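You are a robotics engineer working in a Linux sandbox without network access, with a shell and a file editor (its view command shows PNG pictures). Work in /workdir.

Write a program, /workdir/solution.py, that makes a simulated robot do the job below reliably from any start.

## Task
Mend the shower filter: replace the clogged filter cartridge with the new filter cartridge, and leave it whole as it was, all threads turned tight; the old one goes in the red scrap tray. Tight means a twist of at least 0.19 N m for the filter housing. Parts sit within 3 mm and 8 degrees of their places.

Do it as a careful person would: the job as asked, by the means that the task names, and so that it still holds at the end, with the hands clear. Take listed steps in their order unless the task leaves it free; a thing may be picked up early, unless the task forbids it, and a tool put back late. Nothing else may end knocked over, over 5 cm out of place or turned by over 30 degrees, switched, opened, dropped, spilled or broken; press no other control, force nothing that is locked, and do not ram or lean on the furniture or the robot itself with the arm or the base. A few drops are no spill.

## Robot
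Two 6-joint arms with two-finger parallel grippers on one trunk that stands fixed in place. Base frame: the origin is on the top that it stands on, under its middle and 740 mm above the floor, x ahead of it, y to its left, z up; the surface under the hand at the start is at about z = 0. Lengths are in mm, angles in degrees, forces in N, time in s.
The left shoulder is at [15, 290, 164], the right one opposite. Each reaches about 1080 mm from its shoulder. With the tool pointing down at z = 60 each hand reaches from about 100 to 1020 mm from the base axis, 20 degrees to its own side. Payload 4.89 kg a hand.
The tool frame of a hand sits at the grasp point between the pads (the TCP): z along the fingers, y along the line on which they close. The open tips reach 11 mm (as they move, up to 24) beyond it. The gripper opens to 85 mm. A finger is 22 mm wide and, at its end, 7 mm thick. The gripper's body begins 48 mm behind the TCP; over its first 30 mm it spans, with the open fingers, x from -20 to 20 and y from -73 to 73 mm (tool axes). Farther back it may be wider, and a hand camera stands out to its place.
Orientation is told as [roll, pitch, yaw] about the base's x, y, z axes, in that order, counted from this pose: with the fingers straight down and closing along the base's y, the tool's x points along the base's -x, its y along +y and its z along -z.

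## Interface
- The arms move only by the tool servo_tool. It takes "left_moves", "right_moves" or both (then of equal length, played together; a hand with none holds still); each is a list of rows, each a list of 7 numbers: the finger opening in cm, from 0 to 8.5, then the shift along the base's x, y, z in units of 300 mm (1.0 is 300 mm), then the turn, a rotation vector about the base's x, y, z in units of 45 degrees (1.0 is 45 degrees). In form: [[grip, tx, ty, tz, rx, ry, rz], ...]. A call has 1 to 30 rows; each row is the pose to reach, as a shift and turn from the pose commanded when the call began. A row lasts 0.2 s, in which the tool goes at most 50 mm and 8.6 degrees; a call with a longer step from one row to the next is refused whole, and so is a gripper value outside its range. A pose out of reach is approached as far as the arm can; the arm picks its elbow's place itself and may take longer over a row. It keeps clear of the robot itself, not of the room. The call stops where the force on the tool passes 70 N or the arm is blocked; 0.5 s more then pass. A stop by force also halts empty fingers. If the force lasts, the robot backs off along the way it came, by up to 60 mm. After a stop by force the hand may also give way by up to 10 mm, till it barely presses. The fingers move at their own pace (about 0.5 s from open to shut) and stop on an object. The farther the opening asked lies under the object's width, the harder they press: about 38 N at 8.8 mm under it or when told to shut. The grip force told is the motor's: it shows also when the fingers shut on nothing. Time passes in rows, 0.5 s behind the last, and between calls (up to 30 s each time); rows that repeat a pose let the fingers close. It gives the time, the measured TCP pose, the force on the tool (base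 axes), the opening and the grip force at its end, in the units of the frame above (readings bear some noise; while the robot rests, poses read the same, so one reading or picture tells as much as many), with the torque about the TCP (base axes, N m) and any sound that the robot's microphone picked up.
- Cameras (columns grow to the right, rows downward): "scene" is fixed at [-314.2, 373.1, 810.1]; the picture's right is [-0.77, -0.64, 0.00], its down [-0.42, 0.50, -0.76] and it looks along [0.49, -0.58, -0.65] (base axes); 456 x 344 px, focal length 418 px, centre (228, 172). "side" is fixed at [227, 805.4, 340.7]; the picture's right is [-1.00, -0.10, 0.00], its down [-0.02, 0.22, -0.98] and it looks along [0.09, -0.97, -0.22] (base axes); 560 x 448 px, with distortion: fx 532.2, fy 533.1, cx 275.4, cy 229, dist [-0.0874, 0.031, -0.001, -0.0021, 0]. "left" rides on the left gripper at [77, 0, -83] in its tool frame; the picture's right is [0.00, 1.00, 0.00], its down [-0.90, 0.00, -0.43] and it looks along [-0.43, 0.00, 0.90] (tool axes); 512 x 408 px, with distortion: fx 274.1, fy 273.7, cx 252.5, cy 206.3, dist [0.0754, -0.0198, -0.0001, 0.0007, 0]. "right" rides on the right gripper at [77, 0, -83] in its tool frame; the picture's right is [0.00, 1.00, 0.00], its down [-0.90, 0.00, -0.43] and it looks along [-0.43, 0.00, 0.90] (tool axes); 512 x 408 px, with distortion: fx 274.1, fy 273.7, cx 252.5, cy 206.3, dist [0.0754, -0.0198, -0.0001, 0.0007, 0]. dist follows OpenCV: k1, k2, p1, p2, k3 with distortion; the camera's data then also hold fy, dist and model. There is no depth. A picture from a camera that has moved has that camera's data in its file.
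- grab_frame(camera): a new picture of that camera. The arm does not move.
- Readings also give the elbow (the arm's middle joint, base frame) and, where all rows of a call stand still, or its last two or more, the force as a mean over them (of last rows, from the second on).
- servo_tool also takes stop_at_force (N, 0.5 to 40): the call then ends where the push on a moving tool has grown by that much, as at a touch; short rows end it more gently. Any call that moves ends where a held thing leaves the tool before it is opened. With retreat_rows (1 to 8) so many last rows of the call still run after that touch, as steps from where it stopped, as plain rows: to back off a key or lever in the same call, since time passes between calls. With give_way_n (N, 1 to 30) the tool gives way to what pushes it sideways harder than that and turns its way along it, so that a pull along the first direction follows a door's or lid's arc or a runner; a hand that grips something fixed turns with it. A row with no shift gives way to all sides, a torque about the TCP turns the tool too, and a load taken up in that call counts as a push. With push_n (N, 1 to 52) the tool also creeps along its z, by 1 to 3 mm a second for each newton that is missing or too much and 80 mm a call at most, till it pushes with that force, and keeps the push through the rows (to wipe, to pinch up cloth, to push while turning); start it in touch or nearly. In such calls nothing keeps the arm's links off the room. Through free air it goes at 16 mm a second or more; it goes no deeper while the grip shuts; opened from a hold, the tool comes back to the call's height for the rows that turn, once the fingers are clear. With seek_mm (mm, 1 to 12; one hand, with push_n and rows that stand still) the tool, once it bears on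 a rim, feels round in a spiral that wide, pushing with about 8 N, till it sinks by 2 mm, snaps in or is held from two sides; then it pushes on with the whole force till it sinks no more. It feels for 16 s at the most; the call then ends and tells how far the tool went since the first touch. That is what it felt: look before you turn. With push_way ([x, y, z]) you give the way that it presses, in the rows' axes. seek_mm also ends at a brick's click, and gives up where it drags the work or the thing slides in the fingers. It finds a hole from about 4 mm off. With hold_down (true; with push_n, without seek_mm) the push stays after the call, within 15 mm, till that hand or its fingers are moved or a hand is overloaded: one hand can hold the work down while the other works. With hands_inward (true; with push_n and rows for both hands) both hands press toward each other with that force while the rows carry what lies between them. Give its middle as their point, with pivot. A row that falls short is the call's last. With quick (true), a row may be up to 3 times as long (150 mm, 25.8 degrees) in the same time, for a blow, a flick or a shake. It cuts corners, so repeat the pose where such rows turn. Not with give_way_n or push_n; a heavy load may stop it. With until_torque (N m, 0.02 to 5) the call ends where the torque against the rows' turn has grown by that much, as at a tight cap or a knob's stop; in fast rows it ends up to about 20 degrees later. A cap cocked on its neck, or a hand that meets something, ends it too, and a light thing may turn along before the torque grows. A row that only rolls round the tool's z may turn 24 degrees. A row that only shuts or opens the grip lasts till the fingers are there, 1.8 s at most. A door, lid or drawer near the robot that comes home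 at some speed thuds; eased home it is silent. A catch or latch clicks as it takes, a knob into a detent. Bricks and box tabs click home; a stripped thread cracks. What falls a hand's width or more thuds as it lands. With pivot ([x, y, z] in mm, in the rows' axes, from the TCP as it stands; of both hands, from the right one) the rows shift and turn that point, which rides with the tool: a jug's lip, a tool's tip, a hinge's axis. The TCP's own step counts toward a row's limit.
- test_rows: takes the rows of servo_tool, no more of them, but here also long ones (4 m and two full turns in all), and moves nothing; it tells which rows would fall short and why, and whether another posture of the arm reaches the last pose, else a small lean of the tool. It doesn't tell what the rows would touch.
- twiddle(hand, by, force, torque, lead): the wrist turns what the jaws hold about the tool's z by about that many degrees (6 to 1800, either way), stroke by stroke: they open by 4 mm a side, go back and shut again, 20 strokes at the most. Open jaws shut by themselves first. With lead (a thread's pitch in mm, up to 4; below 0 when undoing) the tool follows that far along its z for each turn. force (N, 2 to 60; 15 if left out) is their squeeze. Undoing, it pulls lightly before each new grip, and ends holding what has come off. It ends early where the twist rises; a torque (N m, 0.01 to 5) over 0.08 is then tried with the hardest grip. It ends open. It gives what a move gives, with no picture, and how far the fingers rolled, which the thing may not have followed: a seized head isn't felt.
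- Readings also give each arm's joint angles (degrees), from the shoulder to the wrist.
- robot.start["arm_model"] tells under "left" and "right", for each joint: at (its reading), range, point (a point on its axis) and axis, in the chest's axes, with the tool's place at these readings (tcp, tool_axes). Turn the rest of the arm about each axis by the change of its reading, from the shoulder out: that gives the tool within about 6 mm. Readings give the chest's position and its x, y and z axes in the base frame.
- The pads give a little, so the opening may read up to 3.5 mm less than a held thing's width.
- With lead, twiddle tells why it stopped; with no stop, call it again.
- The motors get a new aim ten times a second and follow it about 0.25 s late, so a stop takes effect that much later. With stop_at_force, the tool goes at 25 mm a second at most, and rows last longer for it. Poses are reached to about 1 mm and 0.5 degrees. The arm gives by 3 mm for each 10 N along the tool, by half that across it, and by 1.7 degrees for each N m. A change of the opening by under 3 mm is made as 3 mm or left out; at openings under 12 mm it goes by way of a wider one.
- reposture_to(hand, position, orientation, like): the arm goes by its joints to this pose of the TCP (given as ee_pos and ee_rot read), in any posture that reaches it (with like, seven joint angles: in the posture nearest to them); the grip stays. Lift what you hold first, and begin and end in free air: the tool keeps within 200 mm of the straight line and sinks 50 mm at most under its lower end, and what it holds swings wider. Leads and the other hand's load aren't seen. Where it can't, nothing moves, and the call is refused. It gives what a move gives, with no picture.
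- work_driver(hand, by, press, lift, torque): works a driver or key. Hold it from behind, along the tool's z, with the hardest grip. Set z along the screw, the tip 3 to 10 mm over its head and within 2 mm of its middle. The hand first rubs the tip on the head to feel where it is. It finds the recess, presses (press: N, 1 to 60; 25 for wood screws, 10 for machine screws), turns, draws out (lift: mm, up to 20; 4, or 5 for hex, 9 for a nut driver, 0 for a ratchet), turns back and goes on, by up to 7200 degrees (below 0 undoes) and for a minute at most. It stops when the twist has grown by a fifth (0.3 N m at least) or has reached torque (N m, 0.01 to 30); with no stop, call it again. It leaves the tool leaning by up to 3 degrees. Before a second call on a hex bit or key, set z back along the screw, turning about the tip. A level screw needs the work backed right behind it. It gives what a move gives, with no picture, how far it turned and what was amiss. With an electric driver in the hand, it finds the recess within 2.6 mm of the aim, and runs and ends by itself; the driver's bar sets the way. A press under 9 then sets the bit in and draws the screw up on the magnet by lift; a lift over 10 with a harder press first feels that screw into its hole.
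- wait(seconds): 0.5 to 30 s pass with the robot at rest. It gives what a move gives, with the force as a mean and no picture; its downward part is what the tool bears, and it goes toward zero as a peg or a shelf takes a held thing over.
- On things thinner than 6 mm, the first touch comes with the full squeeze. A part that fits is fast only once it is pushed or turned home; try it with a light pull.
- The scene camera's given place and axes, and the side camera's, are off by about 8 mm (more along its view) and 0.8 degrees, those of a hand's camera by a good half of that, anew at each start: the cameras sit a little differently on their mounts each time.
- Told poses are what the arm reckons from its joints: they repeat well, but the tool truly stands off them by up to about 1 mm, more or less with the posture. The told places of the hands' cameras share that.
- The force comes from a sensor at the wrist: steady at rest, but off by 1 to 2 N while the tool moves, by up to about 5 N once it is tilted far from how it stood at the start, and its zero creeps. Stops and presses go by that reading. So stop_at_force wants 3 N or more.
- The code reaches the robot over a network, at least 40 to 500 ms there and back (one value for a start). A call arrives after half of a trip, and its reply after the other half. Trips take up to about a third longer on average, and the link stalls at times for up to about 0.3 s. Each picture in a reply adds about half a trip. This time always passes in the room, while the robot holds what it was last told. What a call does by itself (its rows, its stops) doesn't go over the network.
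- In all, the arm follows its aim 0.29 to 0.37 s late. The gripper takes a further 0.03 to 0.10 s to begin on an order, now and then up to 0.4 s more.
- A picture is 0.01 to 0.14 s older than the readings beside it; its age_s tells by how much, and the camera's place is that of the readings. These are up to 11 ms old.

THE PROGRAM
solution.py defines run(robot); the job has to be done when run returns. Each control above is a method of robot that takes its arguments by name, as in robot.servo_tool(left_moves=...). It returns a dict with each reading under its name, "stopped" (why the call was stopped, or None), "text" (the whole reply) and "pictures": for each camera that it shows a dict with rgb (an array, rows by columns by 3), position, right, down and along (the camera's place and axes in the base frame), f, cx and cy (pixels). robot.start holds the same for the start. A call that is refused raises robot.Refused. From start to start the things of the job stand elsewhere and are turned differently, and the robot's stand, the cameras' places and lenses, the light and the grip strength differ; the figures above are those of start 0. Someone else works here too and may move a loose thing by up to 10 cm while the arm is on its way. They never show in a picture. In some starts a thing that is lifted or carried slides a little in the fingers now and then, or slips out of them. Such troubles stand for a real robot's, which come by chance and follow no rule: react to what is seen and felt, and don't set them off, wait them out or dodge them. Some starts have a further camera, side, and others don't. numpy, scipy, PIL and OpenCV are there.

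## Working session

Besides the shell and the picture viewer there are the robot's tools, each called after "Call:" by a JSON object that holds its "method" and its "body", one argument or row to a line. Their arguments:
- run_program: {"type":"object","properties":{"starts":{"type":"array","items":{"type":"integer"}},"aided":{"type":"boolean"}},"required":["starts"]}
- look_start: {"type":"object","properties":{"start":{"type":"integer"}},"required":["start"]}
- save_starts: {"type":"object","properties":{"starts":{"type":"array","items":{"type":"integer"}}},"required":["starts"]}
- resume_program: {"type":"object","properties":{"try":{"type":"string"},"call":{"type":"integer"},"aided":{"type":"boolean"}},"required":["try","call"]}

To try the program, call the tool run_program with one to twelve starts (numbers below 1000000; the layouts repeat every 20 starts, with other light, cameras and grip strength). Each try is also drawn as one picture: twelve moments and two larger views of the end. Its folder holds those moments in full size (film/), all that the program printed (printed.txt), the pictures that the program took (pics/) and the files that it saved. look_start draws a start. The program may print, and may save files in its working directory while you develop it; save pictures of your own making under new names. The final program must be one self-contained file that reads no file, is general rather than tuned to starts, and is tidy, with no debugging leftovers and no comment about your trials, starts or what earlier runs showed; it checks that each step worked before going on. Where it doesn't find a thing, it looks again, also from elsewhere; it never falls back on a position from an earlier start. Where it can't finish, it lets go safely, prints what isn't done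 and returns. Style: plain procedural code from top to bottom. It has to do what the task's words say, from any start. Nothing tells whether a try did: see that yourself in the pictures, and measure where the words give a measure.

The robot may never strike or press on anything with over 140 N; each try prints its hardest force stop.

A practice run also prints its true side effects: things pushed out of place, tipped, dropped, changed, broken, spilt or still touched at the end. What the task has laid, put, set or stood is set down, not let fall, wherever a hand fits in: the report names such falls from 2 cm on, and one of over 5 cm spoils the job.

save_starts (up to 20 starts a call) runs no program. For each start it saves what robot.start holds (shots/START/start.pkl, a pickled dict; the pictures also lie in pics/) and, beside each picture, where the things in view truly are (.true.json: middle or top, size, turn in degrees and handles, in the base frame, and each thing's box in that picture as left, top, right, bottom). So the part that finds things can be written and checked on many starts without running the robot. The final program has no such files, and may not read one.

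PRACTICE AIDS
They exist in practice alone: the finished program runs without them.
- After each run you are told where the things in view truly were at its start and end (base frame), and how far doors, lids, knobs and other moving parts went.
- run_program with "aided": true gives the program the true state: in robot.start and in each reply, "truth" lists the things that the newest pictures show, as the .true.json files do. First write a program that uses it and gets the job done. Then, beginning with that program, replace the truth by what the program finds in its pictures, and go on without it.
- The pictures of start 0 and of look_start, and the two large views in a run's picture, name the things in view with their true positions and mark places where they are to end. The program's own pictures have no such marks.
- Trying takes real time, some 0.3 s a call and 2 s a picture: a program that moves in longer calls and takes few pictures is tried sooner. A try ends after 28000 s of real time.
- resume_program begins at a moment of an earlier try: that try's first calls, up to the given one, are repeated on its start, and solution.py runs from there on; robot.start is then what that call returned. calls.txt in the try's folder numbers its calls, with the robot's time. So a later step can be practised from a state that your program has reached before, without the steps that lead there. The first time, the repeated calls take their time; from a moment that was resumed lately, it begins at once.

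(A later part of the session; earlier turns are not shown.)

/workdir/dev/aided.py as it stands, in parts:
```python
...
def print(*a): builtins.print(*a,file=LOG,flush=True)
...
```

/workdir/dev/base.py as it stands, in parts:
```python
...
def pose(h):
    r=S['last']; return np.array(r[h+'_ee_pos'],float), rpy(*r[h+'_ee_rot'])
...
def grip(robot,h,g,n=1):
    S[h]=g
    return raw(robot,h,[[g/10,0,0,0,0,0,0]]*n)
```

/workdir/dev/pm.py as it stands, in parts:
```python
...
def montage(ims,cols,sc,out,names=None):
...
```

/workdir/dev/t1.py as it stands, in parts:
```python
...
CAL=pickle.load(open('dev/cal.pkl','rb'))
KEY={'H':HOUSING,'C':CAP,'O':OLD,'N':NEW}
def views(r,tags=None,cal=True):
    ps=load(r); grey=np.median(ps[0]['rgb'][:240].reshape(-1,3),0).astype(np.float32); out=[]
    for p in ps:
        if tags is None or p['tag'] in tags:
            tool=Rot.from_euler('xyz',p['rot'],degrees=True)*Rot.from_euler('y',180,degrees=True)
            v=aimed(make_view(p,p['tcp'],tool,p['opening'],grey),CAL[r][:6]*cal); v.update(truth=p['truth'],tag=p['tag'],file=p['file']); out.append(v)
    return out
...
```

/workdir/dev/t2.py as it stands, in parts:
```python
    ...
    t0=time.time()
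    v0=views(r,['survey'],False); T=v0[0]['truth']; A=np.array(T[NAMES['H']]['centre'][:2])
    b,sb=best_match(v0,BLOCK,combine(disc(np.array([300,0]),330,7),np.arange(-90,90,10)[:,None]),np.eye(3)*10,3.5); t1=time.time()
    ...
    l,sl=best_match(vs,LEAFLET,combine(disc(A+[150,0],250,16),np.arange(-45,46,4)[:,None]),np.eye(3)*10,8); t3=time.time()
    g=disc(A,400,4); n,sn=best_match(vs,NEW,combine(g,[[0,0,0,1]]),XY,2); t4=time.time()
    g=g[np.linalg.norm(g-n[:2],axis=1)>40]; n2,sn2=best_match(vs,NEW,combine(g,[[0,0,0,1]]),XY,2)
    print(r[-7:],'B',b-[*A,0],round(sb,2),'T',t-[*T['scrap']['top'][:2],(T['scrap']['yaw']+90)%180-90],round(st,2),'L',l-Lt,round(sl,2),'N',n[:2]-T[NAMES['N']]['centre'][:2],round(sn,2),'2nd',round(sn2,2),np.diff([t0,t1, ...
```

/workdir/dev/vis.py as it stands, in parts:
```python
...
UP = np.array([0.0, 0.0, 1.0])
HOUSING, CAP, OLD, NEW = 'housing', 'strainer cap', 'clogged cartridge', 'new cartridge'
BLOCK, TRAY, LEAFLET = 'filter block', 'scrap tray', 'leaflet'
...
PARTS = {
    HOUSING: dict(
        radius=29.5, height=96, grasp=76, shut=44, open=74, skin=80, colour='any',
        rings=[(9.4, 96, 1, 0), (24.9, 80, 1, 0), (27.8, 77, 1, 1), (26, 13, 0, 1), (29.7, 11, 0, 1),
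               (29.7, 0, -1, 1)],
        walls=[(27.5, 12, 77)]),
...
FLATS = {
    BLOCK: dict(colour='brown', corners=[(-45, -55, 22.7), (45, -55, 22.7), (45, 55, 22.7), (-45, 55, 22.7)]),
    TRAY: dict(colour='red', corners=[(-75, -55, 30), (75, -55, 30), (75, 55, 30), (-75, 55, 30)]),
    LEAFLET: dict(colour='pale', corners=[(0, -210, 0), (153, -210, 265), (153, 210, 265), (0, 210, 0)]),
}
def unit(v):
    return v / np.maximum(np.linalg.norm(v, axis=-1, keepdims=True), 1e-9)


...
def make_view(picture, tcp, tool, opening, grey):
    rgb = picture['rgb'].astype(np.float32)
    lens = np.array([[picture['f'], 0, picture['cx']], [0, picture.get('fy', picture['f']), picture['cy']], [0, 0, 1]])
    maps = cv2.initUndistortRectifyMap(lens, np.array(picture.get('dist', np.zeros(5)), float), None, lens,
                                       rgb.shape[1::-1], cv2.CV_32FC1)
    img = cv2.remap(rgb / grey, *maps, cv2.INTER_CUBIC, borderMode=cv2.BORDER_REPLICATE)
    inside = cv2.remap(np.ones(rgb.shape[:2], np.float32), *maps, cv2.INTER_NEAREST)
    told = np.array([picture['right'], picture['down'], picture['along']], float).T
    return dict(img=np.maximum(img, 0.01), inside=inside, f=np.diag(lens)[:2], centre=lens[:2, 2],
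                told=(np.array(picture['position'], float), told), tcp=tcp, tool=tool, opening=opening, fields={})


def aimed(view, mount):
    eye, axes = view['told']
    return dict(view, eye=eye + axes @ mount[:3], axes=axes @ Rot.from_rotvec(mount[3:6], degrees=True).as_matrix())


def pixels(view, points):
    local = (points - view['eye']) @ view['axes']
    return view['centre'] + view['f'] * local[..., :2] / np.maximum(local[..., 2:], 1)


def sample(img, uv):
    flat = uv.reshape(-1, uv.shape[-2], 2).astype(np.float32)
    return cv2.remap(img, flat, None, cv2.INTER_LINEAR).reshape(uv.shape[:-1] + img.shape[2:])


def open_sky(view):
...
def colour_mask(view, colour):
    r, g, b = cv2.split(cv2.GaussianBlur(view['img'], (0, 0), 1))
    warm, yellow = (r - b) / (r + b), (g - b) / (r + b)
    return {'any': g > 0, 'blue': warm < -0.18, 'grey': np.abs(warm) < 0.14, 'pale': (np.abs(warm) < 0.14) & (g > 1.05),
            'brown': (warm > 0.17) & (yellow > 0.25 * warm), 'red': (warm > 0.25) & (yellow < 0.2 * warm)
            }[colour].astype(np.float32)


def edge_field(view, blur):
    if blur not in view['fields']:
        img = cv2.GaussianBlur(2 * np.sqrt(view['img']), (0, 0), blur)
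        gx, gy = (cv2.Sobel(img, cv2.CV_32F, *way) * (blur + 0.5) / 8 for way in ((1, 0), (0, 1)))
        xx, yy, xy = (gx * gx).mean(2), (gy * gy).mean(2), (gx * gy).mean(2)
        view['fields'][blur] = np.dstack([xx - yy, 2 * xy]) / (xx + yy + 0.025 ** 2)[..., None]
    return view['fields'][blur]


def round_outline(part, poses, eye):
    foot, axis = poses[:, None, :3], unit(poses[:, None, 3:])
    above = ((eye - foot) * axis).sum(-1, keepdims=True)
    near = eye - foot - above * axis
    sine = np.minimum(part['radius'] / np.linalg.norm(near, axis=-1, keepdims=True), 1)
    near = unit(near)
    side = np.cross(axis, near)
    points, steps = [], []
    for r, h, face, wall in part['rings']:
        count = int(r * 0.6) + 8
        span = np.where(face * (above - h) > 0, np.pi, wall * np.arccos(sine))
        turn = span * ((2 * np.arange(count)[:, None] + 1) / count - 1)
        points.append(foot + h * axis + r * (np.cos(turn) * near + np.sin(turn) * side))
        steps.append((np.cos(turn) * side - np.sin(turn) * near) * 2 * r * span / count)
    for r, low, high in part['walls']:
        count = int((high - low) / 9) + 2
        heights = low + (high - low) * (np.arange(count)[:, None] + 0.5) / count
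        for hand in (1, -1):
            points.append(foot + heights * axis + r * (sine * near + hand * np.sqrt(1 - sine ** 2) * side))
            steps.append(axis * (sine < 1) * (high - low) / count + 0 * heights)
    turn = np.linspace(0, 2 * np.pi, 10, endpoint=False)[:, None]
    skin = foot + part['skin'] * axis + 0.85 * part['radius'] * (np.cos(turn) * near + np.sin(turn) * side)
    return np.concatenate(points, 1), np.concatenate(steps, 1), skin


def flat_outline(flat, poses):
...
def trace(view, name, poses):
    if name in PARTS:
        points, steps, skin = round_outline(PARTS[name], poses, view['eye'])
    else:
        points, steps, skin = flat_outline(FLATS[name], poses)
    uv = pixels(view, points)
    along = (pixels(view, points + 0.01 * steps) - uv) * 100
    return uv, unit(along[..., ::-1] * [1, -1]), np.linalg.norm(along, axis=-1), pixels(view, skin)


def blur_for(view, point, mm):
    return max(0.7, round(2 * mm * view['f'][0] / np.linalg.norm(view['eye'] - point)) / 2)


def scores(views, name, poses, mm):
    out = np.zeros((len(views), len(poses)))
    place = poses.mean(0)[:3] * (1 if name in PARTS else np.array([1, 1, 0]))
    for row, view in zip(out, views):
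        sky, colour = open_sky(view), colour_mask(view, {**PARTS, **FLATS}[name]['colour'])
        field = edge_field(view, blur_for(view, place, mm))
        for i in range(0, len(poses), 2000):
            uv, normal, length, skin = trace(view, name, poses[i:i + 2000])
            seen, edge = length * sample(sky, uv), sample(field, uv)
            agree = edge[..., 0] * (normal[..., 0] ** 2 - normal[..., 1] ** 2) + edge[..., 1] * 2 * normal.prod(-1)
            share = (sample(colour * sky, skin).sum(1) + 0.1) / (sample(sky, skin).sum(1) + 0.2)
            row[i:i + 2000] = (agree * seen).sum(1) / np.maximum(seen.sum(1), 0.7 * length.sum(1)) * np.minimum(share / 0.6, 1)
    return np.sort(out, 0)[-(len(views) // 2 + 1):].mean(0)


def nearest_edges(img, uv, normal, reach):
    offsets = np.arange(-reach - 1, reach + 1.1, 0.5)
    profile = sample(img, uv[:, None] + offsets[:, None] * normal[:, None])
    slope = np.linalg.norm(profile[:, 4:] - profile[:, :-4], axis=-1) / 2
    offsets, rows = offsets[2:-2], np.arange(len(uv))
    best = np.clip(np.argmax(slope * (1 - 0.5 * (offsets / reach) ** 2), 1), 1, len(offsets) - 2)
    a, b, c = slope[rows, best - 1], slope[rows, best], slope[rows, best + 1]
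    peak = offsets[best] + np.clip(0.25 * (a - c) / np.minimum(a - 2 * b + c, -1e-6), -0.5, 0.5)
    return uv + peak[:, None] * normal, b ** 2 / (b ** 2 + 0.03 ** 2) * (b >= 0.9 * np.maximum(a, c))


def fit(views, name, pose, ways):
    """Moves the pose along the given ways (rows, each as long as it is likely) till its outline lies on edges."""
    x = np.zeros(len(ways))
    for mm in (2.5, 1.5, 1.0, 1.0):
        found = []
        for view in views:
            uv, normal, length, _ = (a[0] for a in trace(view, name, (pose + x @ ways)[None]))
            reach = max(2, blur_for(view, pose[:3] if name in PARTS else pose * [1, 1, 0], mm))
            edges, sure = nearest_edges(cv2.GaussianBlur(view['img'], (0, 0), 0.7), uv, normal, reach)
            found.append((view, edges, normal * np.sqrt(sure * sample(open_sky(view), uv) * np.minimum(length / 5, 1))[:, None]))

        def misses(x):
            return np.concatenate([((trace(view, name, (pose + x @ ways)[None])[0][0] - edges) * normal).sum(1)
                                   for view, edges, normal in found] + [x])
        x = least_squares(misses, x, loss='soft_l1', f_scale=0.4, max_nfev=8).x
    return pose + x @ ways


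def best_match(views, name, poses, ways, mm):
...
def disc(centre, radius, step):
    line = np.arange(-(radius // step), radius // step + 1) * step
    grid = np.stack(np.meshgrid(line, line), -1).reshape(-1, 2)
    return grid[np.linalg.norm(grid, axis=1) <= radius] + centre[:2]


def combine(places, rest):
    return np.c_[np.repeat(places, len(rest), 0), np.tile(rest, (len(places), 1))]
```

```bash
cd /workdir && python3 - <<'EOF'
s=open('dev/vis.py').read()
s=s.replace("BLOCK: dict(colour='brown', corners","BLOCK: dict(colour='brown', tone=(1, 0, -1), corners").replace("TRAY: dict(colour='red', corners","TRAY: dict(colour='red', tone=(1, -1, 0), corners").replace("LEAFLET: dict(colour='pale', corners","LEAFLET: dict(colour='grey', tone=(0.5, 0.5, 0), corners")
a=s.index('def edge_field'); b=s.index('def round_outline')
s=s[:a]+'''def toned(view, name):
    return view['img'] if name in PARTS else view['img'] @ np.float32(FLATS[name]['tone'])[:, None]


def edge_field(view, name, blur):
    img = cv2.GaussianBlur(2 * np.sqrt(view['img']) if name in PARTS else toned(view, name), (0, 0), blur)
    gx, gy = (cv2.Sobel(img, cv2.CV_32F, *way) * (blur + 0.5) / 8 for way in ((1, 0), (0, 1)))
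    if name in FLATS:
        return np.dstack([gx, gy]) / np.sqrt(gx * gx + gy * gy + 0.08 ** 2)[..., None]
    xx, yy, xy = (gx * gx).mean(2), (gy * gy).mean(2), (gx * gy).mean(2)
    return np.dstack([xx - yy, 2 * xy]) / (xx + yy + 0.025 ** 2)[..., None]


'''+s[b:]
s=s.replace("field = edge_field(view, blur_for(view, place, mm))","field = edge_field(view, name, blur_for(view, place, mm))")
s=s.replace("""            agree = edge[..., 0] * (normal[..., 0] ** 2 - normal[..., 1] ** 2) + edge[..., 1] * 2 * normal.prod(-1)
""","""            if name in PARTS:
                normal = np.stack([normal[..., 0] ** 2 - normal[..., 1] ** 2, 2 * normal.prod(-1)], -1)
            agree = (edge * normal).sum(-1)
""")
s=s.replace("nearest_edges(cv2.GaussianBlur(view['img'], (0, 0), 0.7), uv, normal, reach)","nearest_edges(view, name, uv, normal, reach)")
s=s.replace("def nearest_edges(img, uv, normal, reach):","def nearest_edges(view, name, uv, normal, reach):")
s=s.replace("""    profile = sample(img, uv[:, None] + offsets[:, None] * normal[:, None])
    slope = np.linalg.norm(profile[:, 4:] - profile[:, :-4], axis=-1) / 2
""","""    profile = sample(cv2.GaussianBlur(toned(view, name), (0, 0), 0.7), uv[:, None] + offsets[:, None] * normal[:, None])
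    slope = (profile[:, 4:] - profile[:, :-4]) / 2
    slope = np.linalg.norm(slope, axis=-1) if name in PARTS else np.maximum(slope, 0)
""")
s=s.replace(", 'pale': (np.abs(warm) < 0.14) & (g > 1.05)","").replace(", fields={})",")")
open('dev/vis.py','w').write(s)
t=open('dev/t2.py').read()
t=t.replace("v0=views(r,['survey'],False)","v0=views(r,['survey','cal'],False)[:3]").replace("; t4=time.time()\n",";t4=time.time()\n").replace("g=disc(A,400,4)","g=disc(np.array(T[NAMES['N']]['centre']),70,4)")
open('dev/t2.py','w').write(t)
EOF
(OMP_NUM_THREADS=1 python3 dev/t2.py 0 > /tmp/a.txt 2>&1 &  OMP_NUM_THREADS=1 python3 dev/t2.py 1 > /tmp/b.txt 2>&1; wait); cat /tmp/a.txt /tmp/b.txt
```

```text
_start1 B [ 2.   1.  -0.2] 0.65 T [ 28.2 -13.9  90.1] 0.32 L [ 2.  -1.5 -0.2] 0.46 N [ 1.4 -1.8] 0.68 2nd 0.11 [8.8 3.7 2.7 0.8]
_start3 B [0.7 0.2 0.6] 0.67 T [  5.6 -23.3   0.9] 0.37 L [ 0.4 -2.6  0.5] 0.32 N [-0.1 -0.8] 0.75 2nd 0.14 [9.  3.3 2.1 0.8]
_start5 B [ 1.8 -2.4  0.3] 0.69 T [-1.1 -4.6  2.7] 0.54 L [ 1.7 -0.2  0.5] 0.39 N [-0.5 -1.1] 0.69 2nd 0.15 [8.3 3.9 2.7 0.8]
_start7 B [ 4.2 -5.3 -0.1] 0.58 T [-0.4 -1.1  0.2] 0.8 L [-1.9 -0.1  0.5] 0.22 N [ 1.9 -0.9] 0.69 2nd 0.14 [9.7 3.7 2.7 0.9]
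start10 B [-2.6  2.9  0.1] 0.58 T [-0.6 -2.9 -0.1] 0.51 L [ 12.8 143.5  -0.5] 0.29 N [-1.2  0.5] 0.77 2nd 0.16 [7.2 2.6 2.2 0.8]
start12 B [-6.2 -7.  -0.6] 0.52 T [-7.9 -6.4  0.5] 0.26 L [ 2.9  0.6 -0.3] 0.37 N [-0.4 -0.7] 0.74 2nd 0.19 [6.8 2.9 2.5 0.6]
start14 B [1.  5.9 0.6] 0.54 T [  -0.8    0.1 -179.7] 0.79 L [0.9 1.5 0.1] 0.39 N [-0.5 -0.1] 0.75 2nd 0.18 [8.1 3.1 2.3 0.6]
start16 B [-8.2  0.6 -0.6] 0.68 T [-0.2 -0.6  0.2] 0.58 L [-0.3  3.6 -1.1] 0.27 N [0.3 0.3] 0.67 2nd 0.2 [8.7 3.5 3.  0.6]
start18 B [-2.3  3.4 -0.3] 0.65 T [ 0.5 -3.5  0.7] 0.69 L [ 3.8 -2.2 -0.5] 0.28 N [-0.4 -0.9] 0.81 2nd 0.15 [8.8 3.4 2.7 0.8]
_start2 B [-0.9 -1.7 -0.1] 0.68 T [  -3.3   -3.1 -180.9] 0.41 L [-14.7 142.4  -0.4] 0.26 N [-0.4 -1.8] 0.73 2nd 0.18 [9.3 3.8 3.2 0.9]
_start4 B [-2.9 -3.   0.6] 0.64 T [-1.2 -5.4 -5.2] 0.36 L [ -8.1 -88.5   0.2] 0.24 N [-1.1  0.4] 0.82 2nd 0.28 [10.4  3.   2.2  0.6]
_start6 B [-2.6 -2.6 -0.2] 0.71 T [-6.7 -3.1  0.7] 0.34 L [1.7 0.6 0.1] 0.38 N [0.2 0.1] 0.8 2nd 0.13 [8.8 3.2 2.3 0.7]
_start8 B [-6.   3.3  0.5] 0.66 T [-2.8 -3.5  0.3] 0.42 L [ 3.6 -1.3 -0.3] 0.32 N [ 0.5 -1.4] 0.63 2nd 0.14 [7.6 2.8 2.3 0.8]
start11 B [-7.4  1.9  0.1] 0.44 T [-2.4 -3.4  1.2] 0.41 L [1.7 0.6 0.3] 0.36 N [-0.8 -0.9] 0.71 2nd 0.18 [8.8 2.6 1.9 0.6]
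start13 B [-8.   2.1 -0.1] 0.61 T [-4.7 -1.4 -0.8] 0.4 L [ 2.   3.5 -1. ] 0.29 N [-1.7  0.3] 0.66 2nd 0.17 [7.5 3.1 2.5 0.7]
start15 B [-3.3 -1.7  0.1] 0.66 T [-4.4 -5.7  0.4] 0.36 L [-2.4  2.8 -0.4] 0.17 N [-0.7  0. ] 0.57 2nd 0.13 [8.7 3.  2.1 0.6]
start17 B [ 1.2  3.4 -0.4] 0.67 T [-1.6  0.2  0.9] 0.74 L [ 1.5  0.4 -0.9] 0.37 N [-1.9  0.6] 0.74 2nd 0.18 [8.4 3.1 2.7 0.9]
start19 B [-5.8 -4.   0.3] 0.65 T [-4.3 -3.4 -1. ] 0.5 L [ 1.9 -2.   0.2] 0.46 N [ 0.4 -1.5] 0.68 2nd 0.17 [9.7 3.9 2.7 0.9]
```

```bash
cd /workdir && cat > dev/t3.py <<'EOF'
from t1 import *
np.set_printoptions(precision=1,suppress=True,linewidth=200)
XY=np.eye(6)[:2]*10
import collections
res=collections.defaultdict(list)
for r in RUNS:
    vs=views(r); A=np.array(vs[0]['truth'][NAMES['H']]['centre'][:2]); prev=None
    for v in vs:
        tag=v['tag']; k=tag.rstrip('0')[-1]
        if k not in KEY: continue
        t=v['truth'][NAMES[k]]; n=KEY[k]
        if t['tilt']>20: continue
        F=np.array([*t['centre'][:2],t['foot_top_z'][0]])
        if np.hypot(*(F[:2]-v['tcp'][:2]))>10: continue
        if tag.startswith('held'):
            R=v['tool'].as_matrix(); G=v['tcp']+R[:,2]*PARTS[n]['grasp']
            c=[]
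            for dx in np.arange(-6,6.1,1.5):
                for dz in np.arange(-3,12.1,1.5):
                    for a in np.radians(np.arange(-12,12.1,2)) if n!=CAP else np.radians(np.arange(-20,20.1,5)):
                        ax=-R[:,2]*np.cos(a)+R[:,0]*np.sin(a); c.append(np.r_[v['tcp']+R[:,0]*dx+R[:,2]*(dz+10)-ax*(PARTS[n]['grasp']-10),ax])
            ways=np.array([np.r_[R[:,0]*3,0,0,0],np.r_[R[:,2]*3,0,0,0],np.r_[R[:,1]*1,0,0,0],np.r_[-R[:,0]*0.05*(PARTS[n]['grasp']-10),R[:,0]*0.05],np.r_[-R[:,1]*0.01*(PARTS[n]['grasp']-10),R[:,1]*0.01]])
            p,s=best_match([v],n,np.array(c),ways,1)
            d=R.T@(p[:3]-G); ax=np.degrees(R.T@unit(p[3:]))[:2]
            res[tag].append(np.r_[d,ax,s*10,t['tilt'],(R.T@(F-G))])
        else:
            p,s=best_match([v],n,combine(disc(F+[3,2,0],15,1.5),[[F[2],0,0,1]]),XY,1)
            g=disc(F,110,2); g=g[np.linalg.norm(g-F[:2],axis=1)>25]
            s2=scores([v],n,combine(g,[[F[2],0,0,1]]),1).max()
            on=np.hypot(*(F[:2]-A))<5
            e=p[:2]-F[:2]-(CAL[r][7:9]-A if on else 0)
            res[tag+('f' if on else 't')].append(np.r_[e,s*10,s2*10,v['tool'].as_matrix()[:2,0]@(p[:2]-(prev[:2] if tag.startswith('at') and tag!='atH0' else p[:2]))]); prev=p
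for k,v in res.items():
    v=np.array(v); print(k,len(v),'mean',v.mean(0),'sd',v.std(0),'min',v.min(0),'max',v.max(0))
pickle.dump(dict(res),open('/tmp/res.pkl','wb'))
EOF
time python3 dev/t3.py
```

```text
atH0f 18 mean [ 0.1 -0.2  6.6  2.9  0. ] sd [0.1 0.6 0.5 0.3 0. ] min [-0.  -2.   5.7  2.4  0. ] max [0.3 0.6 7.6 3.4 0. ]
heldH 35 mean [-2.9 -0.  -0.1  1.9  0.   5.9  0.1 -0.1  0.   1. ] sd [2.3 0.5 1.5 1.7 0.3 0.4 0.3 0.6 0.4 0.7] min [-6.7 -0.8 -3.5 -0.1 -0.8  4.9  0.  -1.4 -0.8 -0. ] max [1.1 0.8 2.3 5.1 0.6 6.5 1.  0.9 1.  2.3]
leftHt 18 mean [-0.2 -0.3  7.5  2.4  0. ] sd [0.6 0.7 0.4 0.5 0. ] min [-1.  -1.5  6.9  1.5  0. ] max [0.7 1.3 8.1 3.6 0. ]
hoverCf 18 mean [0.1 0.1 9.5 1.5 0. ] sd [0.4 0.3 0.1 0.1 0. ] min [-0.5 -0.7  9.3  1.2  0. ] max [0.7 0.5 9.6 1.8 0. ]
atCf 18 mean [0.3 0.1 9.2 1.7 0.1] sd [0.5 0.4 0.2 0.1 0.2] min [-0.5 -1.   8.7  1.4 -0.2] max [0.9 0.8 9.4 2.  0.6]
heldC 35 mean [-1.6  0.1  1.6  1.5 -0.   9.   0.3 -0.2 -0.   0.4] sd [1.3 0.5 1.4 1.1 0.1 0.5 0.6 0.4 0.4 0.6] min [-4.2 -1.  -0.6  0.1 -0.2  8.   0.  -1.  -0.7 -0.5] max [0.6 1.1 4.2 5.1 0.2 9.5 3.  0.6 0.5 3.3]
leftCt 18 mean [-0.3 -0.1  9.4  0.4  0. ] sd [0.7 0.6 0.1 0.2 0. ] min [-1.4 -1.2  9.2  0.1  0. ] max [0.9 1.4 9.5 0.7 0. ]
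hoverOf 18 mean [0.2 0.1 7.4 3.3 0. ] sd [0.4 0.5 0.2 0.3 0. ] min [-0.5 -0.7  7.1  2.8  0. ] max [0.9 1.  7.8 3.9 0. ]
atOf 18 mean [ 0.2  0.1  7.4  3.3 -0. ] sd [0.5 0.5 0.3 0.3 0.2] min [-0.8 -1.3  6.8  2.7 -0.6] max [1.1 0.8 7.9 3.9 0.3]
heldO 18 mean [-1.2  0.3  0.6  0.3 -0.2  8.1  0.2 -0.5  0.1  0.4] sd [0.8 0.5 0.4 0.2 0.2 0.3 0.4 0.6 0.3 0.4] min [-2.5 -0.9 -0.  -0.2 -0.6  7.4  0.  -2.2 -0.8 -0.7] max [0.4 1.2 1.7 0.6 0.2 8.6 1.  0.4 0.5 0.8]
leftOt 18 mean [-0.3 -0.1  8.   1.5  0. ] sd [0.6 0.6 0.2 0.2 0. ] min [-1.2 -1.4  7.5  1.2  0. ] max [0.7 1.4 8.3 2.  0. ]
hoverNt 19 mean [-0.3 -0.2  7.4  3.6  0. ] sd [0.7 0.7 0.3 0.9 0. ] min [-1.5 -1.2  6.7  1.9  0. ] max [1.1 1.5 8.  5.5 0. ]
atNt 18 mean [-0.3 -0.2  7.5  2.7 -0.1] sd [0.6 0.8 0.5 0.5 0.2] min [-1.8 -1.4  6.5  2.  -0.5] max [0.9 1.6 8.3 3.6 0.3]
heldN 17 mean [-0.6  0.3  0.7  0.3 -0.1  7.3  0.1 -0.2  0.1  0.6] sd [1.  0.5 0.8 0.2 0.2 0.3 0.3 0.6 0.4 0.8] min [-2.  -0.8 -0.3 -0.  -0.7  6.8  0.  -0.8 -0.9 -0.4] max [1.4 1.1 3.5 0.6 0.3 8.1 1.  1.1 0.7 3.1]
leftNf 17 mean [ 0.2 -0.   7.7  4.7  0. ] sd [0.5 0.3 0.3 0.7 0. ] min [-0.9 -0.7  7.2  3.8  0. ] max [0.7 0.6 8.2 6.  0. ]
hoverCt 18 mean [-0.3 -0.1  9.4  0.1  0. ] sd [0.7 0.7 0.1 0.  0. ] min [-1.6 -1.3  9.1  0.1  0. ] max [0.9 1.7 9.5 0.2 0. ]
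atCt 17 mean [-0.3 -0.   9.3  0.7 -0.1] sd [0.7 0.6 0.1 0.2 0.3] min [-1.4 -1.   9.   0.3 -0.5] max [1.  1.4 9.5 1.3 0.4]
leftCf 17 mean [0.3 0.1 9.6 1.4 0. ] sd [0.5 0.3 0.1 0.2 0. ] min [-0.8 -0.5  9.4  1.1  0. ] max [1.3 0.8 9.7 1.7 0. ]
hoverHt 18 mean [-0.1 -0.2  7.5  2.5  0. ] sd [0.6 0.7 0.3 0.4 0. ] min [-1.  -1.2  7.   1.6  0. ] max [0.8 1.3 8.  3.5 0. ]
atHt 18 mean [-0.2 -0.2  6.3  2.6 -0.1] sd [0.6 0.6 0.4 0.5 0.3] min [-1.1 -1.2  5.5  1.9 -0.8] max [1.  1.  7.1 4.  0.5]
real	3m25.295s
user	3m27.089s
sys	0m4.782s
```

```bash
cd /workdir && cat > dev/t4.py <<'EOF'
from t1 import *
ims=[]
for r in RUNS[:8]:
    v=views(r,['heldH'])[-1]; R=v['tool'].as_matrix(); G=v['tcp']+R[:,2]*77
    im=np.clip(v['img'][:,:,::-1]*130,0,255).astype(np.uint8); im=cv2.resize(im,None,fx=3,fy=3,interpolation=cv2.INTER_CUBIC)
    uv,_,l,sk=trace(v,HOUSING,np.r_[G,-R[:,2]][None])
    for u in uv[0][l[0]>0.1]: cv2.circle(im,tuple(np.round(u*3+1).astype(int)),2,(0,255,0),-1)
    c=(pixels(v,v['tcp']+R[:,2]*25)*3).astype(int)
    ims.append(im[c[1]-300:c[1]+380,c[0]-240:c[0]+240])
pm.montage(ims,4,1,'pics/m.png')
EOF
python3 dev/t4.py
```

```text
(no output)
```

View /workdir/pics/m.png

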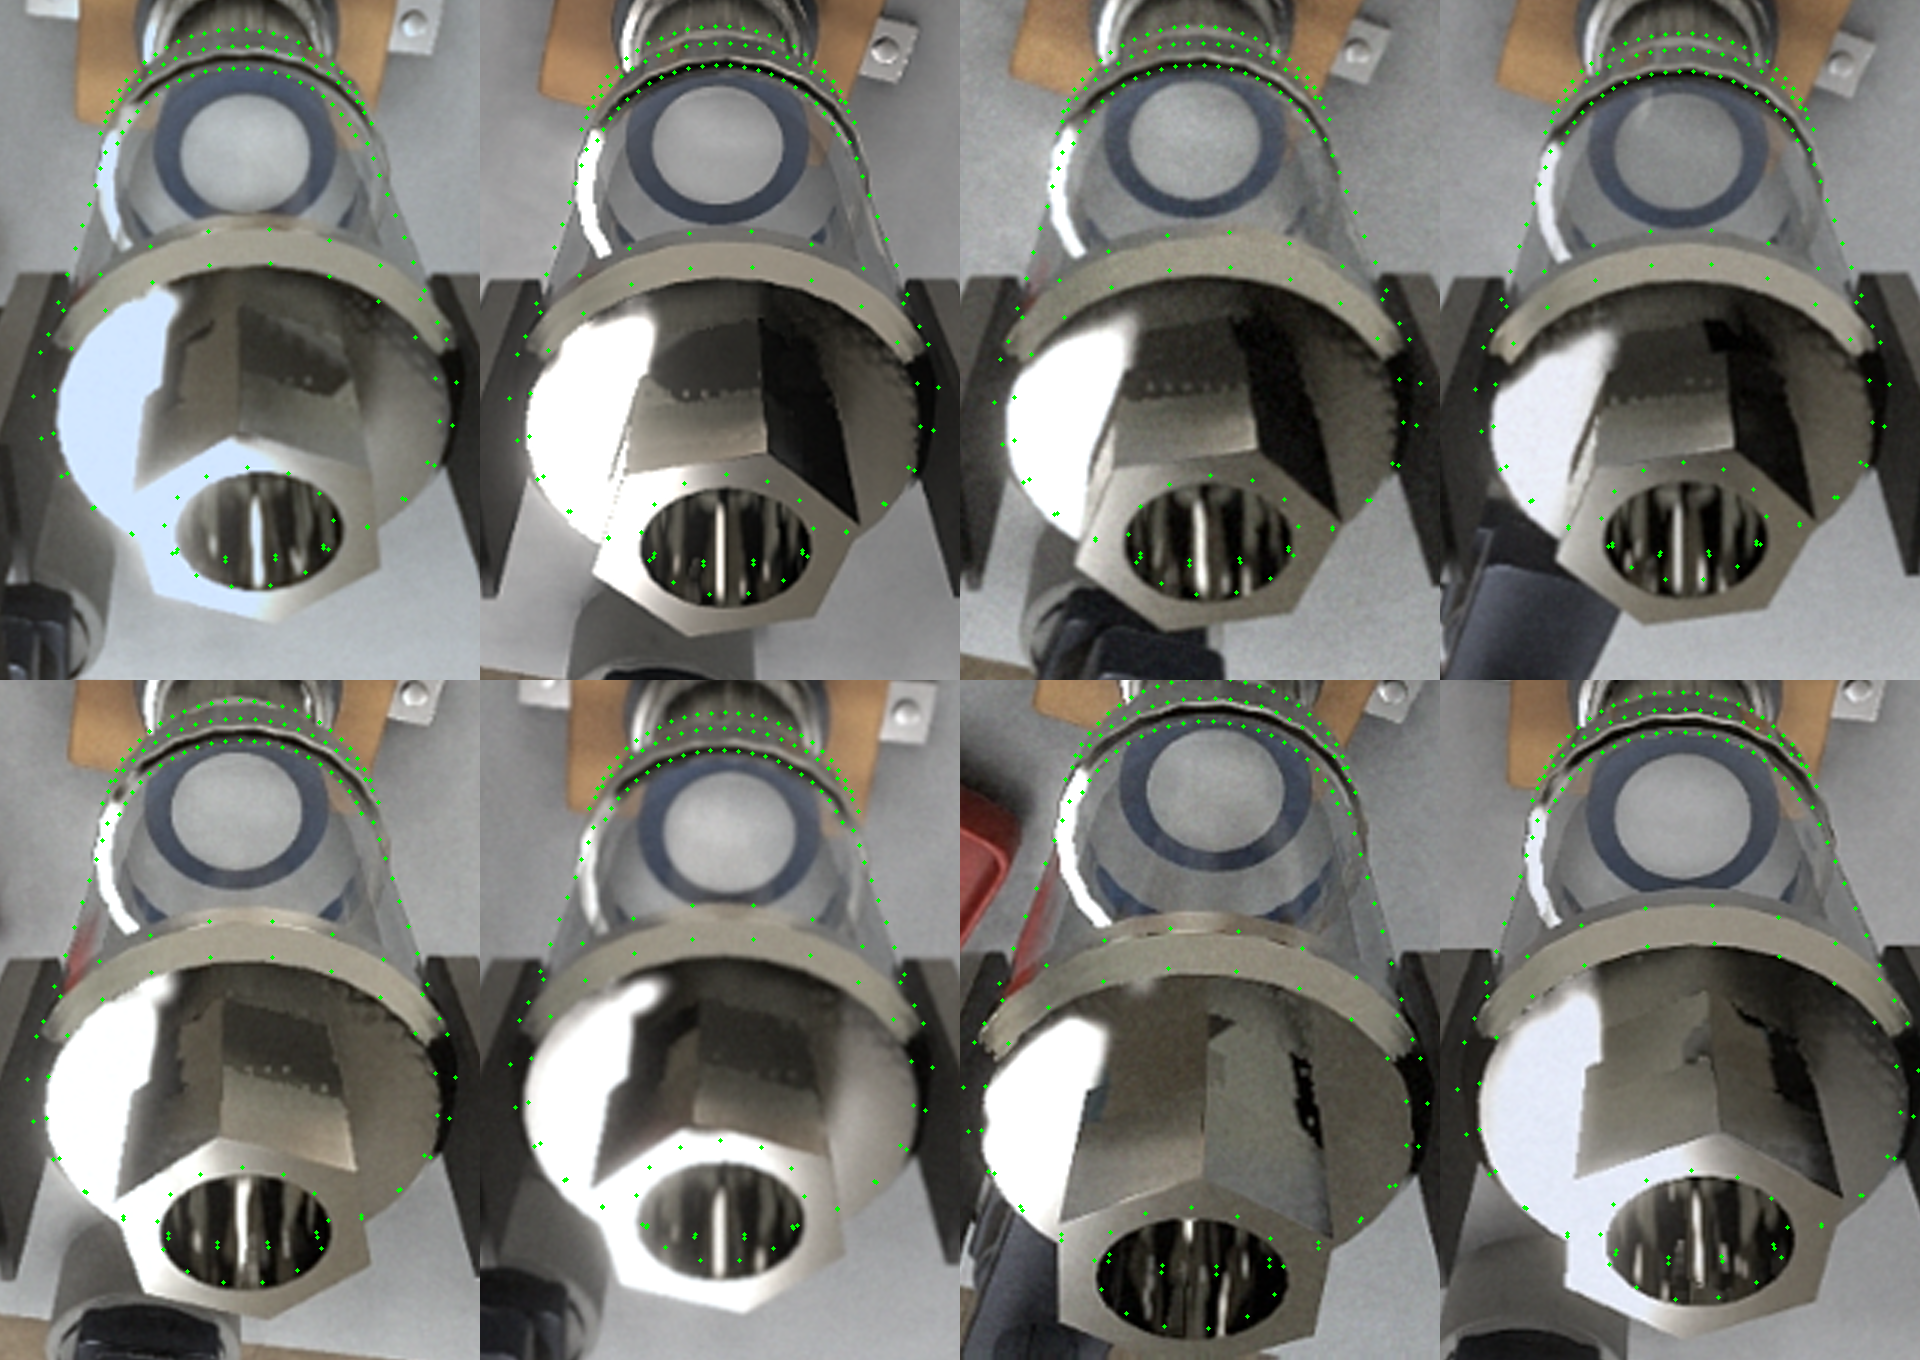

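```bash
cd /workdir && cat > dev/t5.py <<'EOF'
from t1 import *
np.set_printoptions(precision=2,suppress=True,linewidth=200)
XY=np.eye(6)[:2]*10
PARTS[HOUSING]['rings']=PARTS[HOUSING]['rings'][:3]
def calibrate(views, near, block):
    x0=np.r_[np.zeros(6),block]; x=x0.copy(); sig=np.r_[5,5,9,.5,.5,.5,30,30,10]
    for reach in (12,7,4,2.5,2.5):
        found=[]
        for v0,name in [(v,BLOCK) for v in views]+[(v,HOUSING) for v in near if reach<5]:
            v=aimed(v0,x); pose=x[6:] if name==BLOCK else np.r_[x[6:8],62,UP]
            uv,n,l,_=(a[0] for a in trace(v,name,pose[None]))
            e,sure=nearest_edges(v,name,uv,n,reach); w=sure*sample(open_sky(v),uv)*np.minimum(l/3,1)
            if name==BLOCK:
                P,S,_=(a[0] for a in flat_outline(FLATS[BLOCK],pose[None]))
                w=w*(np.cross(S,v['eye']-P)[:,2]>0)*(sample(colour_mask(v,'brown'),e+3*n)>0.5)*(sample(colour_mask(v,'brown'),e-3*n)<0.5)
                for z in range(30,150,10):
                    w=w*(np.linalg.norm((P+(v['eye']-P)*(z-22.7)/(v['eye'][2]-22.7))[:,:2]-x[6:8],axis=1)>33)
            found.append((v0,name,e,n*np.sqrt(w)[:,None]))
        def misses(x):
            return np.concatenate([((trace(aimed(v,x),name,(x[6:] if name==BLOCK else np.r_[x[6:8],62,UP])[None])[0][0]-e)*n).sum(1) for v,name,e,n in found]+[(x-x0)/sig*.3])
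        x=least_squares(misses,x,loss='soft_l1',f_scale=0.3,x_scale=sig).x
    return x
for usenear in (0,1):
  out=[]
  for r in RUNS:
    vs=views(r,None,False); A=np.array(vs[0]['truth'][NAMES['H']]['centre'][:2])
    far=[v for v in vs if v['tag'] in('survey','cal')]; near=[v for v in vs if v['tag']=='atH0']*usenear
    x=calibrate(far+near,near,np.r_[A+[5,-4],2]); row=list(x[:3]-CAL[r][:3])+list(x[6:8]-CAL[r][7:9])
    for tag,n,z in (('atH0',HOUSING,62),('atC',CAP,122),('atO',OLD,50)):
        v=aimed([v for v in vs if v['tag']==tag][0],x)
        p,s=best_match([v],n,combine(disc(A,6,1),[[z,0,0,1]]),XY,1); row+=list(v['tool'].as_matrix()[:2,:2].T@(p[:2]-x[6:8]))
    v=aimed([v for v in vs if v['tag']=='heldO'][0],x); R=v['tool'].as_matrix()
    p,s=best_match([v],OLD,combine(disc(v['tcp'],6,1),[[v['tcp'][2]-76.4,0,0,1]]),XY,1); row+=list((R.T@(p[:3]-v['tcp']))[:2])
    out.append(row)
  out=np.array(out); print('mean',out.mean(0),'\nsd  ',out.std(0),'\nmax ',np.abs(out).max(0))
EOF
time python3 dev/t5.py
```

```text
mean [ 0.17 -0.31 -0.12  0.03 -0.02  0.13  0.32  0.46  0.09  0.45 -0.02 -0.57  0.32] 
sd   [0.29 1.32 0.47 0.11 0.05 0.89 0.44 0.98 0.43 1.01 0.61 1.3  0.59] 
max  [0.77 3.65 1.12 0.31 0.14 2.87 1.27 2.74 1.   2.94 1.34 4.51 1.16]
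mean [-0.13  0.06  0.5  -0.    0.01 -0.01  0.02  0.33 -0.2   0.34 -0.3  -0.7   0.05] 
sd   [0.22 0.68 0.36 0.05 0.04 0.07 0.04 0.32 0.26 0.31 0.53 0.69 0.63] 
max  [0.71 1.62 1.25 0.15 0.12 0.3  0.16 1.4  0.82 1.1  1.53 2.08 1.21]
real	0m36.707s
user	0m38.786s
sys	0m1.553s
```

```bash
cd /workdir && cat > dev/mot.py <<'EOF'


def here(job, hand='right'):
    _, pitch, yaw = job.reading[hand + '_ee_rot']
    joints = job.reading[hand + '_joint angles']
    wound = SIDE[hand] * (joints[6] - joints[0])
    return np.r_[job.reading[hand + '_ee_pos'], pitch, yaw + 360 * round((wound - yaw) / 360)]


def tool_of(pose):
    return Rot.from_euler('yz', pose[..., 3:] + [180, 0], degrees=True)


def raised(pose, dz):
    return pose + [0, 0, dz, 0, 0]


def bearing(point, hand='right'):
    x, y = point[0] - ARM_BASE[0], point[1] - SIDE[hand] * ARM_BASE[1]
    return np.degrees(np.arctan2(y, x) + SIDE[hand] * np.arcsin(min(1, WRIST_OFFSET / np.hypot(x, y))))


def split(start, goals, step, turn):
    poses = [start]
    for goal in goals:
        way = goal - poses[-1]
        count = int(np.ceil(max(1, np.linalg.norm(way[:3]) / step, np.linalg.norm(way[3:]) / turn)))
        poses += list(np.linspace(poses[-1], goal, count + 1)[1:])
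    return np.array(poses[1:])


def rows_for(job, origin, tool, poses, hand):
    rows, last = [], np.zeros(3)
    for pose in poses:
        turn = (tool_of(pose) * tool.inv()).as_rotvec(degrees=True)
        last = min(turn, turn - 360 * unit(turn), key=lambda v: np.linalg.norm(v - last))
        rows.append([job.grip[hand] / 10, *((pose[:3] - origin) / 300).tolist(), *(last / 45).tolist()])
    return {hand + '_moves': rows}


def tool_now(job, hand='right'):
    return Rot.from_euler('xyz', job.reading[hand + '_ee_rot'], degrees=True) * Rot.from_euler('y', 180, degrees=True)


def move(job, *goals, step=40, hand='right', **options):
    poses = split(here(job, hand), goals, step, 8)
    origin, tool = here(job, hand)[:3], tool_now(job, hand)
    for i in range(0, len(poses), 30):
        part = poses[i:i + 30]
        job.reading = job.robot.servo_tool(**rows_for(job, origin, tool, part, hand), **options)
        if job.reading['stopped']:
            return False
        origin, tool = part[-1, :3], tool_of(part[-1])
    return True


def in_reach(job, *goals):
    rows = rows_for(job, here(job)[:3], tool_now(job), split(here(job), goals, 150, 60), 'right')
    return job.robot.test_rows(**rows)['text'].startswith('every row')


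def spin(job, degrees, count, **options):
    rows = [[job.grip['right'] / 10, 0, 0, 0, 0, 0, degrees * (i + 1) / count / 45] for i in range(count)]
    job.reading = job.robot.servo_tool(right_moves=rows, **options)
    return not job.reading['stopped']


def jaws(job, opening):
    job.grip['right'] = opening
    spin(job, 0, 1)


def park_left_arm(job):
    start = here(job, 'left')
    angle = bearing(start, 'left')
    out = np.sqrt(max(0, np.hypot(*(start[:2] - ARM_BASE)) ** 2 - WRIST_OFFSET ** 2))
    way = [np.r_[start[:2], max(start[2], 400), 0, start[4]]]
    for t in np.linspace(0, 1, 13)[1:]:
        swing = Rot.from_euler('z', angle + (120 - angle) * t, degrees=True)
        place = swing.apply([out + (400 - out) * min(1, 3 * t), -WRIST_OFFSET, 400]) + [*ARM_BASE, 0]
        way.append(np.r_[place, 0, start[4] + (120 - start[4]) * t])
    move(job, *way, step=48, hand='left')
EOF
cat > dev/exp1.py <<'EOF'
import pickle, types
SIDE={'left':1,'right':-1}; ARM_BASE=np.array([60.,420]); WRIST_OFFSET=133
LOG=open('log.txt','w'); N=[0]; T={}
def log(*a): print(*a,file=LOG,flush=True)
def snap(job,tag):
    job.reading=job.robot.wait(seconds=0.5)
    r=job.robot.grab_frame(camera='right'); p=dict(r['pictures']['right'])
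    for t in r.get('truth') or []: T[t['name']]=t
    p.update(truth=dict(T),tcp=here(job)[:3],rot=job.reading['right_ee_rot'],opening=job.reading['right_opening'],tag=tag)
    N[0]+=1; pickle.dump(p,open(f'p{N[0]:02d}_{tag}.pkl','wb'))
    if N[0]==1: log(list(r))
P=lambda *a: np.array(a,float)
def st(job): 
    r=job.reading; return f"{np.round(here(job),1)} F={r['right_wrist_force']} op={r['right_opening']} gf={r['right_grasp_force']} {r['stopped']}"
def overview(job):
    c=here(job); move(job,P(c[0],c[1],300,c[3],c[4]))
    for p in (P(230,-170,420,0,0),P(230,110,420,0,0),P(400,-30,420,0,170)):
        move(job,p,step=48); snap(job,'survey')
def run(robot):
    job=types.SimpleNamespace(robot=robot,reading=robot.start,grip={'left':85,'right':85})
    for t in robot.start['truth']: T[t['name']]=t
    H,C,O,Nw='filter housing','strainer cap','clogged filter cartridge','new filter cartridge'
    park_left_arm(job); c=here(job); move(job,P(c[0],c[1],420,0,0))
    for p in (P(230,-170,420,0,0),P(230,110,420,0,0),P(400,-30,420,0,170)):
        move(job,p,step=48); snap(job,'survey')
    A=P(*T[H]['centre'][:2]); b=bearing(A)
    for y,z in ((135,300),(45,220),(-45,300),(-135,220)):
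        a=np.radians(b+y); move(job,P(*(A+45*P(np.cos(a),np.sin(a))),z,0,b+y)); snap(job,'cal')
    move(job,P(*A,220,0,b+30),P(*A,138,0,b+30),step=20); snap(job,'atH0')
    move(job,P(*A,138,0,b-150)); snap(job,'atH0')
    for k in range(7):
        jaws(job,44); spin(job,300,15,push_n=4,push_way=[0,0,1])
        if move(job,raised(here(job),6),step=2,stop_at_force=6): break
        jaws(job,72); spin(job,-300,13)
    log(st(job))
    def gap(X):
        d=[np.hypot(*(X-A))-75,np.hypot(*(X-T['scrap']['top'][:2]))-90,np.hypot(*X)-100,A[0]+80-X[0]+30,np.hypot(*(X-[60,-420]))-230]
        return min(d+[np.hypot(*(X-T[n]['centre'][:2]))-45 for n in (H,C,O,Nw)])
    def spot(): return max((P(x,y) for x in range(120,450,15) for y in range(-330,300,15)),key=lambda X:min(gap(X),100)-0.05*np.hypot(*(X-A)))
    def dump(n,top,pitch,z):
        S=spot(); c=here(job); y=bearing(S)+180*0
        move(job,P(*c[:2],top,c[3],c[4]),P(*S,top,pitch,y),P(*S,z,pitch,y),step=30); snap(job,'held'); log('dump',n,st(job))
        jaws(job,85); move(job,raised(here(job),120)); snap(job,'after'); log(T[n])
    # housing: stand it, look from the side, then tip it
    S=spot(); c=here(job); y=bearing(S)
    move(job,P(*c[:2],230,0,c[4]),P(*S,230,0,y),P(*S,90,0,y),step=30); move(job,P(*S,70,0,y),step=3,stop_at_force=4); jaws(job,85); move(job,P(*S,200,0,y))
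    u=P(np.cos(np.radians(y)),np.sin(np.radians(y)))
    for pitch,z in ((-45,70),(-30,75)):
        move(job,P(*S,200,pitch,y)); move(job,P(*S,z,pitch,y),step=10,stop_at_force=8); snap(job,'sideH'); log(st(job)); move(job,P(*S,200,pitch,y))
    move(job,P(*S,200,0,y),P(*S,76,0,y),step=20); jaws(job,44); move(job,P(*S,120,0,y),P(*S,100,55,y),P(*S,72,55,y),step=10); jaws(job,85); move(job,raised(here(job),120)); snap(job,'after'); log(T[H])
    c=here(job); move(job,P(*c[:2],240,0,c[4]),P(*A,240,0,b),P(*A,146,0,b),step=20); jaws(job,37); dump(C,200,65,75)
    c=here(job); move(job,P(*c[:2],240,0,c[4]),P(*A,240,0,b),P(*A,126,0,b),step=20); jaws(job,32); dump(O,200,50,70)
    overview(job)
    X=P(*T[Nw]['centre'][:2]); y=bearing(X)
    for pitch in (0,30,45,-30): log('reach',pitch,[int(in_reach(job,P(*X,300,pitch,y+d),P(*X,60,pitch,y+d))) for d in range(-165,166,30)])
    for n in (H,C,O):
        X=P(*T[n]['centre'][:2]); y=bearing(X)
        for d in (-60,60):
            move(job,P(*X,260,0,y+d),P(*X,130,0,y+d)); snap(job,'fallen'); move(job,P(*X,260,0,y+d))
EOF
cat dev/vis.py dev/mot.py dev/exp1.py > solution.py
```

```text
(no output)
```

Call:
{"method": "run_program", "body": {
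  "starts": [109,113,102],
  "aided": true
}}

```text
start 109: the program ran to its end; ended at 219 s after 169 calls; force stops 0; side effects: none; picture: runs/012_start109/film.png
truly, at the start (base frame, mm): new filter cartridge middle [156.0, -261.0, 40.0], turned -34.0 degrees; strainer cap middle [255.0, -30.0, 128.0], turned -90.0 degrees; filter housing middle [255.0, -30.0, 110.0], turned -90.0 degrees; clogged filter cartridge middle [255.0, -30.0, 90.0], turned -90.0 degrees; scrap top [136.0, 223.0, 4.0], turned -102.0 degrees; leaflet middle [519.0, 7.0, 133.0], turned -102.0 degrees
truly, at the end (base frame, mm): new filter cartridge middle [156.0, -261.0, 40.0], turned -34.0 degrees; strainer cap middle [264.0, 104.0, 6.0], turned -80.0 degrees; filter housing middle [265.0, -202.0, 29.0], turned -64.0 degrees; clogged filter cartridge middle [133.0, -121.0, 21.0], turned -38.0 degrees; scrap top [136.0, 223.0, 4.0], turned -102.0 degrees; red scrap tray middle [136.0, 223.0, 15.0], turned -102.0 degrees; leaflet middle [529.0, 3.0, 133.0], turned -100.0 degrees

start 113: the program ran to its end; ended at 286 s after 168 calls; force stops 0; side effects: sf old was dropped, not set down; picture: runs/012_start113/film.png
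truly, at the start (base frame, mm): new filter cartridge middle [348.0, -161.0, 40.0], turned -180.0 degrees; strainer cap middle [205.0, -30.0, 128.0], turned -90.0 degrees; filter housing middle [205.0, -30.0, 110.0], turned -90.0 degrees; clogged filter cartridge middle [205.0, -30.0, 90.0], turned -90.0 degrees; scrap top [299.0, 189.0, 4.0], turned -77.0 degrees; leaflet middle [509.0, -65.0, 133.0], turned -85.0 degrees; red scrap tray middle [299.0, 189.0, 15.0], turned -77.0 degrees
truly, at the end (base frame, mm): new filter cartridge middle [348.0, -161.0, 40.0], turned -180.0 degrees; strainer cap middle [131.0, 65.0, 6.0], turned -67.0 degrees; filter housing middle [110.0, 220.0, 48.0], turned -94.0 degrees; clogged filter cartridge middle [174.0, -161.0, 21.0], turned -46.0 degrees; scrap top [299.0, 189.0, 4.0], turned -77.0 degrees; leaflet middle [509.0, -65.0, 133.0], turned -85.0 degrees; red scrap tray middle [299.0, 189.0, 15.0], turned -77.0 degrees

start 102: the program ran to its end; ended at 228 s after 168 calls; force stops 0; side effects: sf old was dropped, not set down; picture: runs/012_start102/film.png
truly, at the start (base frame, mm): new filter cartridge middle [319.0, -59.0, 40.0], turned -44.0 degrees; strainer cap middle [355.0, 70.0, 128.0], turned -90.0 degrees; filter housing middle [355.0, 70.0, 110.0], turned -90.0 degrees; clogged filter cartridge middle [355.0, 70.0, 90.0], turned -90.0 degrees; scrap top [304.0, 311.0, 4.0], turned -92.0 degrees; red scrap tray middle [304.0, 311.0, 15.0], turned -92.0 degrees; leaflet middle [625.0, 102.0, 133.0], turned -83.0 degrees
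truly, at the end (base frame, mm): new filter cartridge middle [319.0, -59.0, 40.0], turned -44.0 degrees; strainer cap middle [144.0, -142.0, 6.0], turned -88.0 degrees; filter housing middle [175.0, 75.0, 29.0], turned -24.0 degrees; clogged filter cartridge middle [138.0, 146.0, 40.0], turned -68.0 degrees; scrap top [304.0, 311.0, 4.0], turned -92.0 degrees; red scrap tray middle [304.0, 311.0, 15.0], turned -92.0 degrees
```

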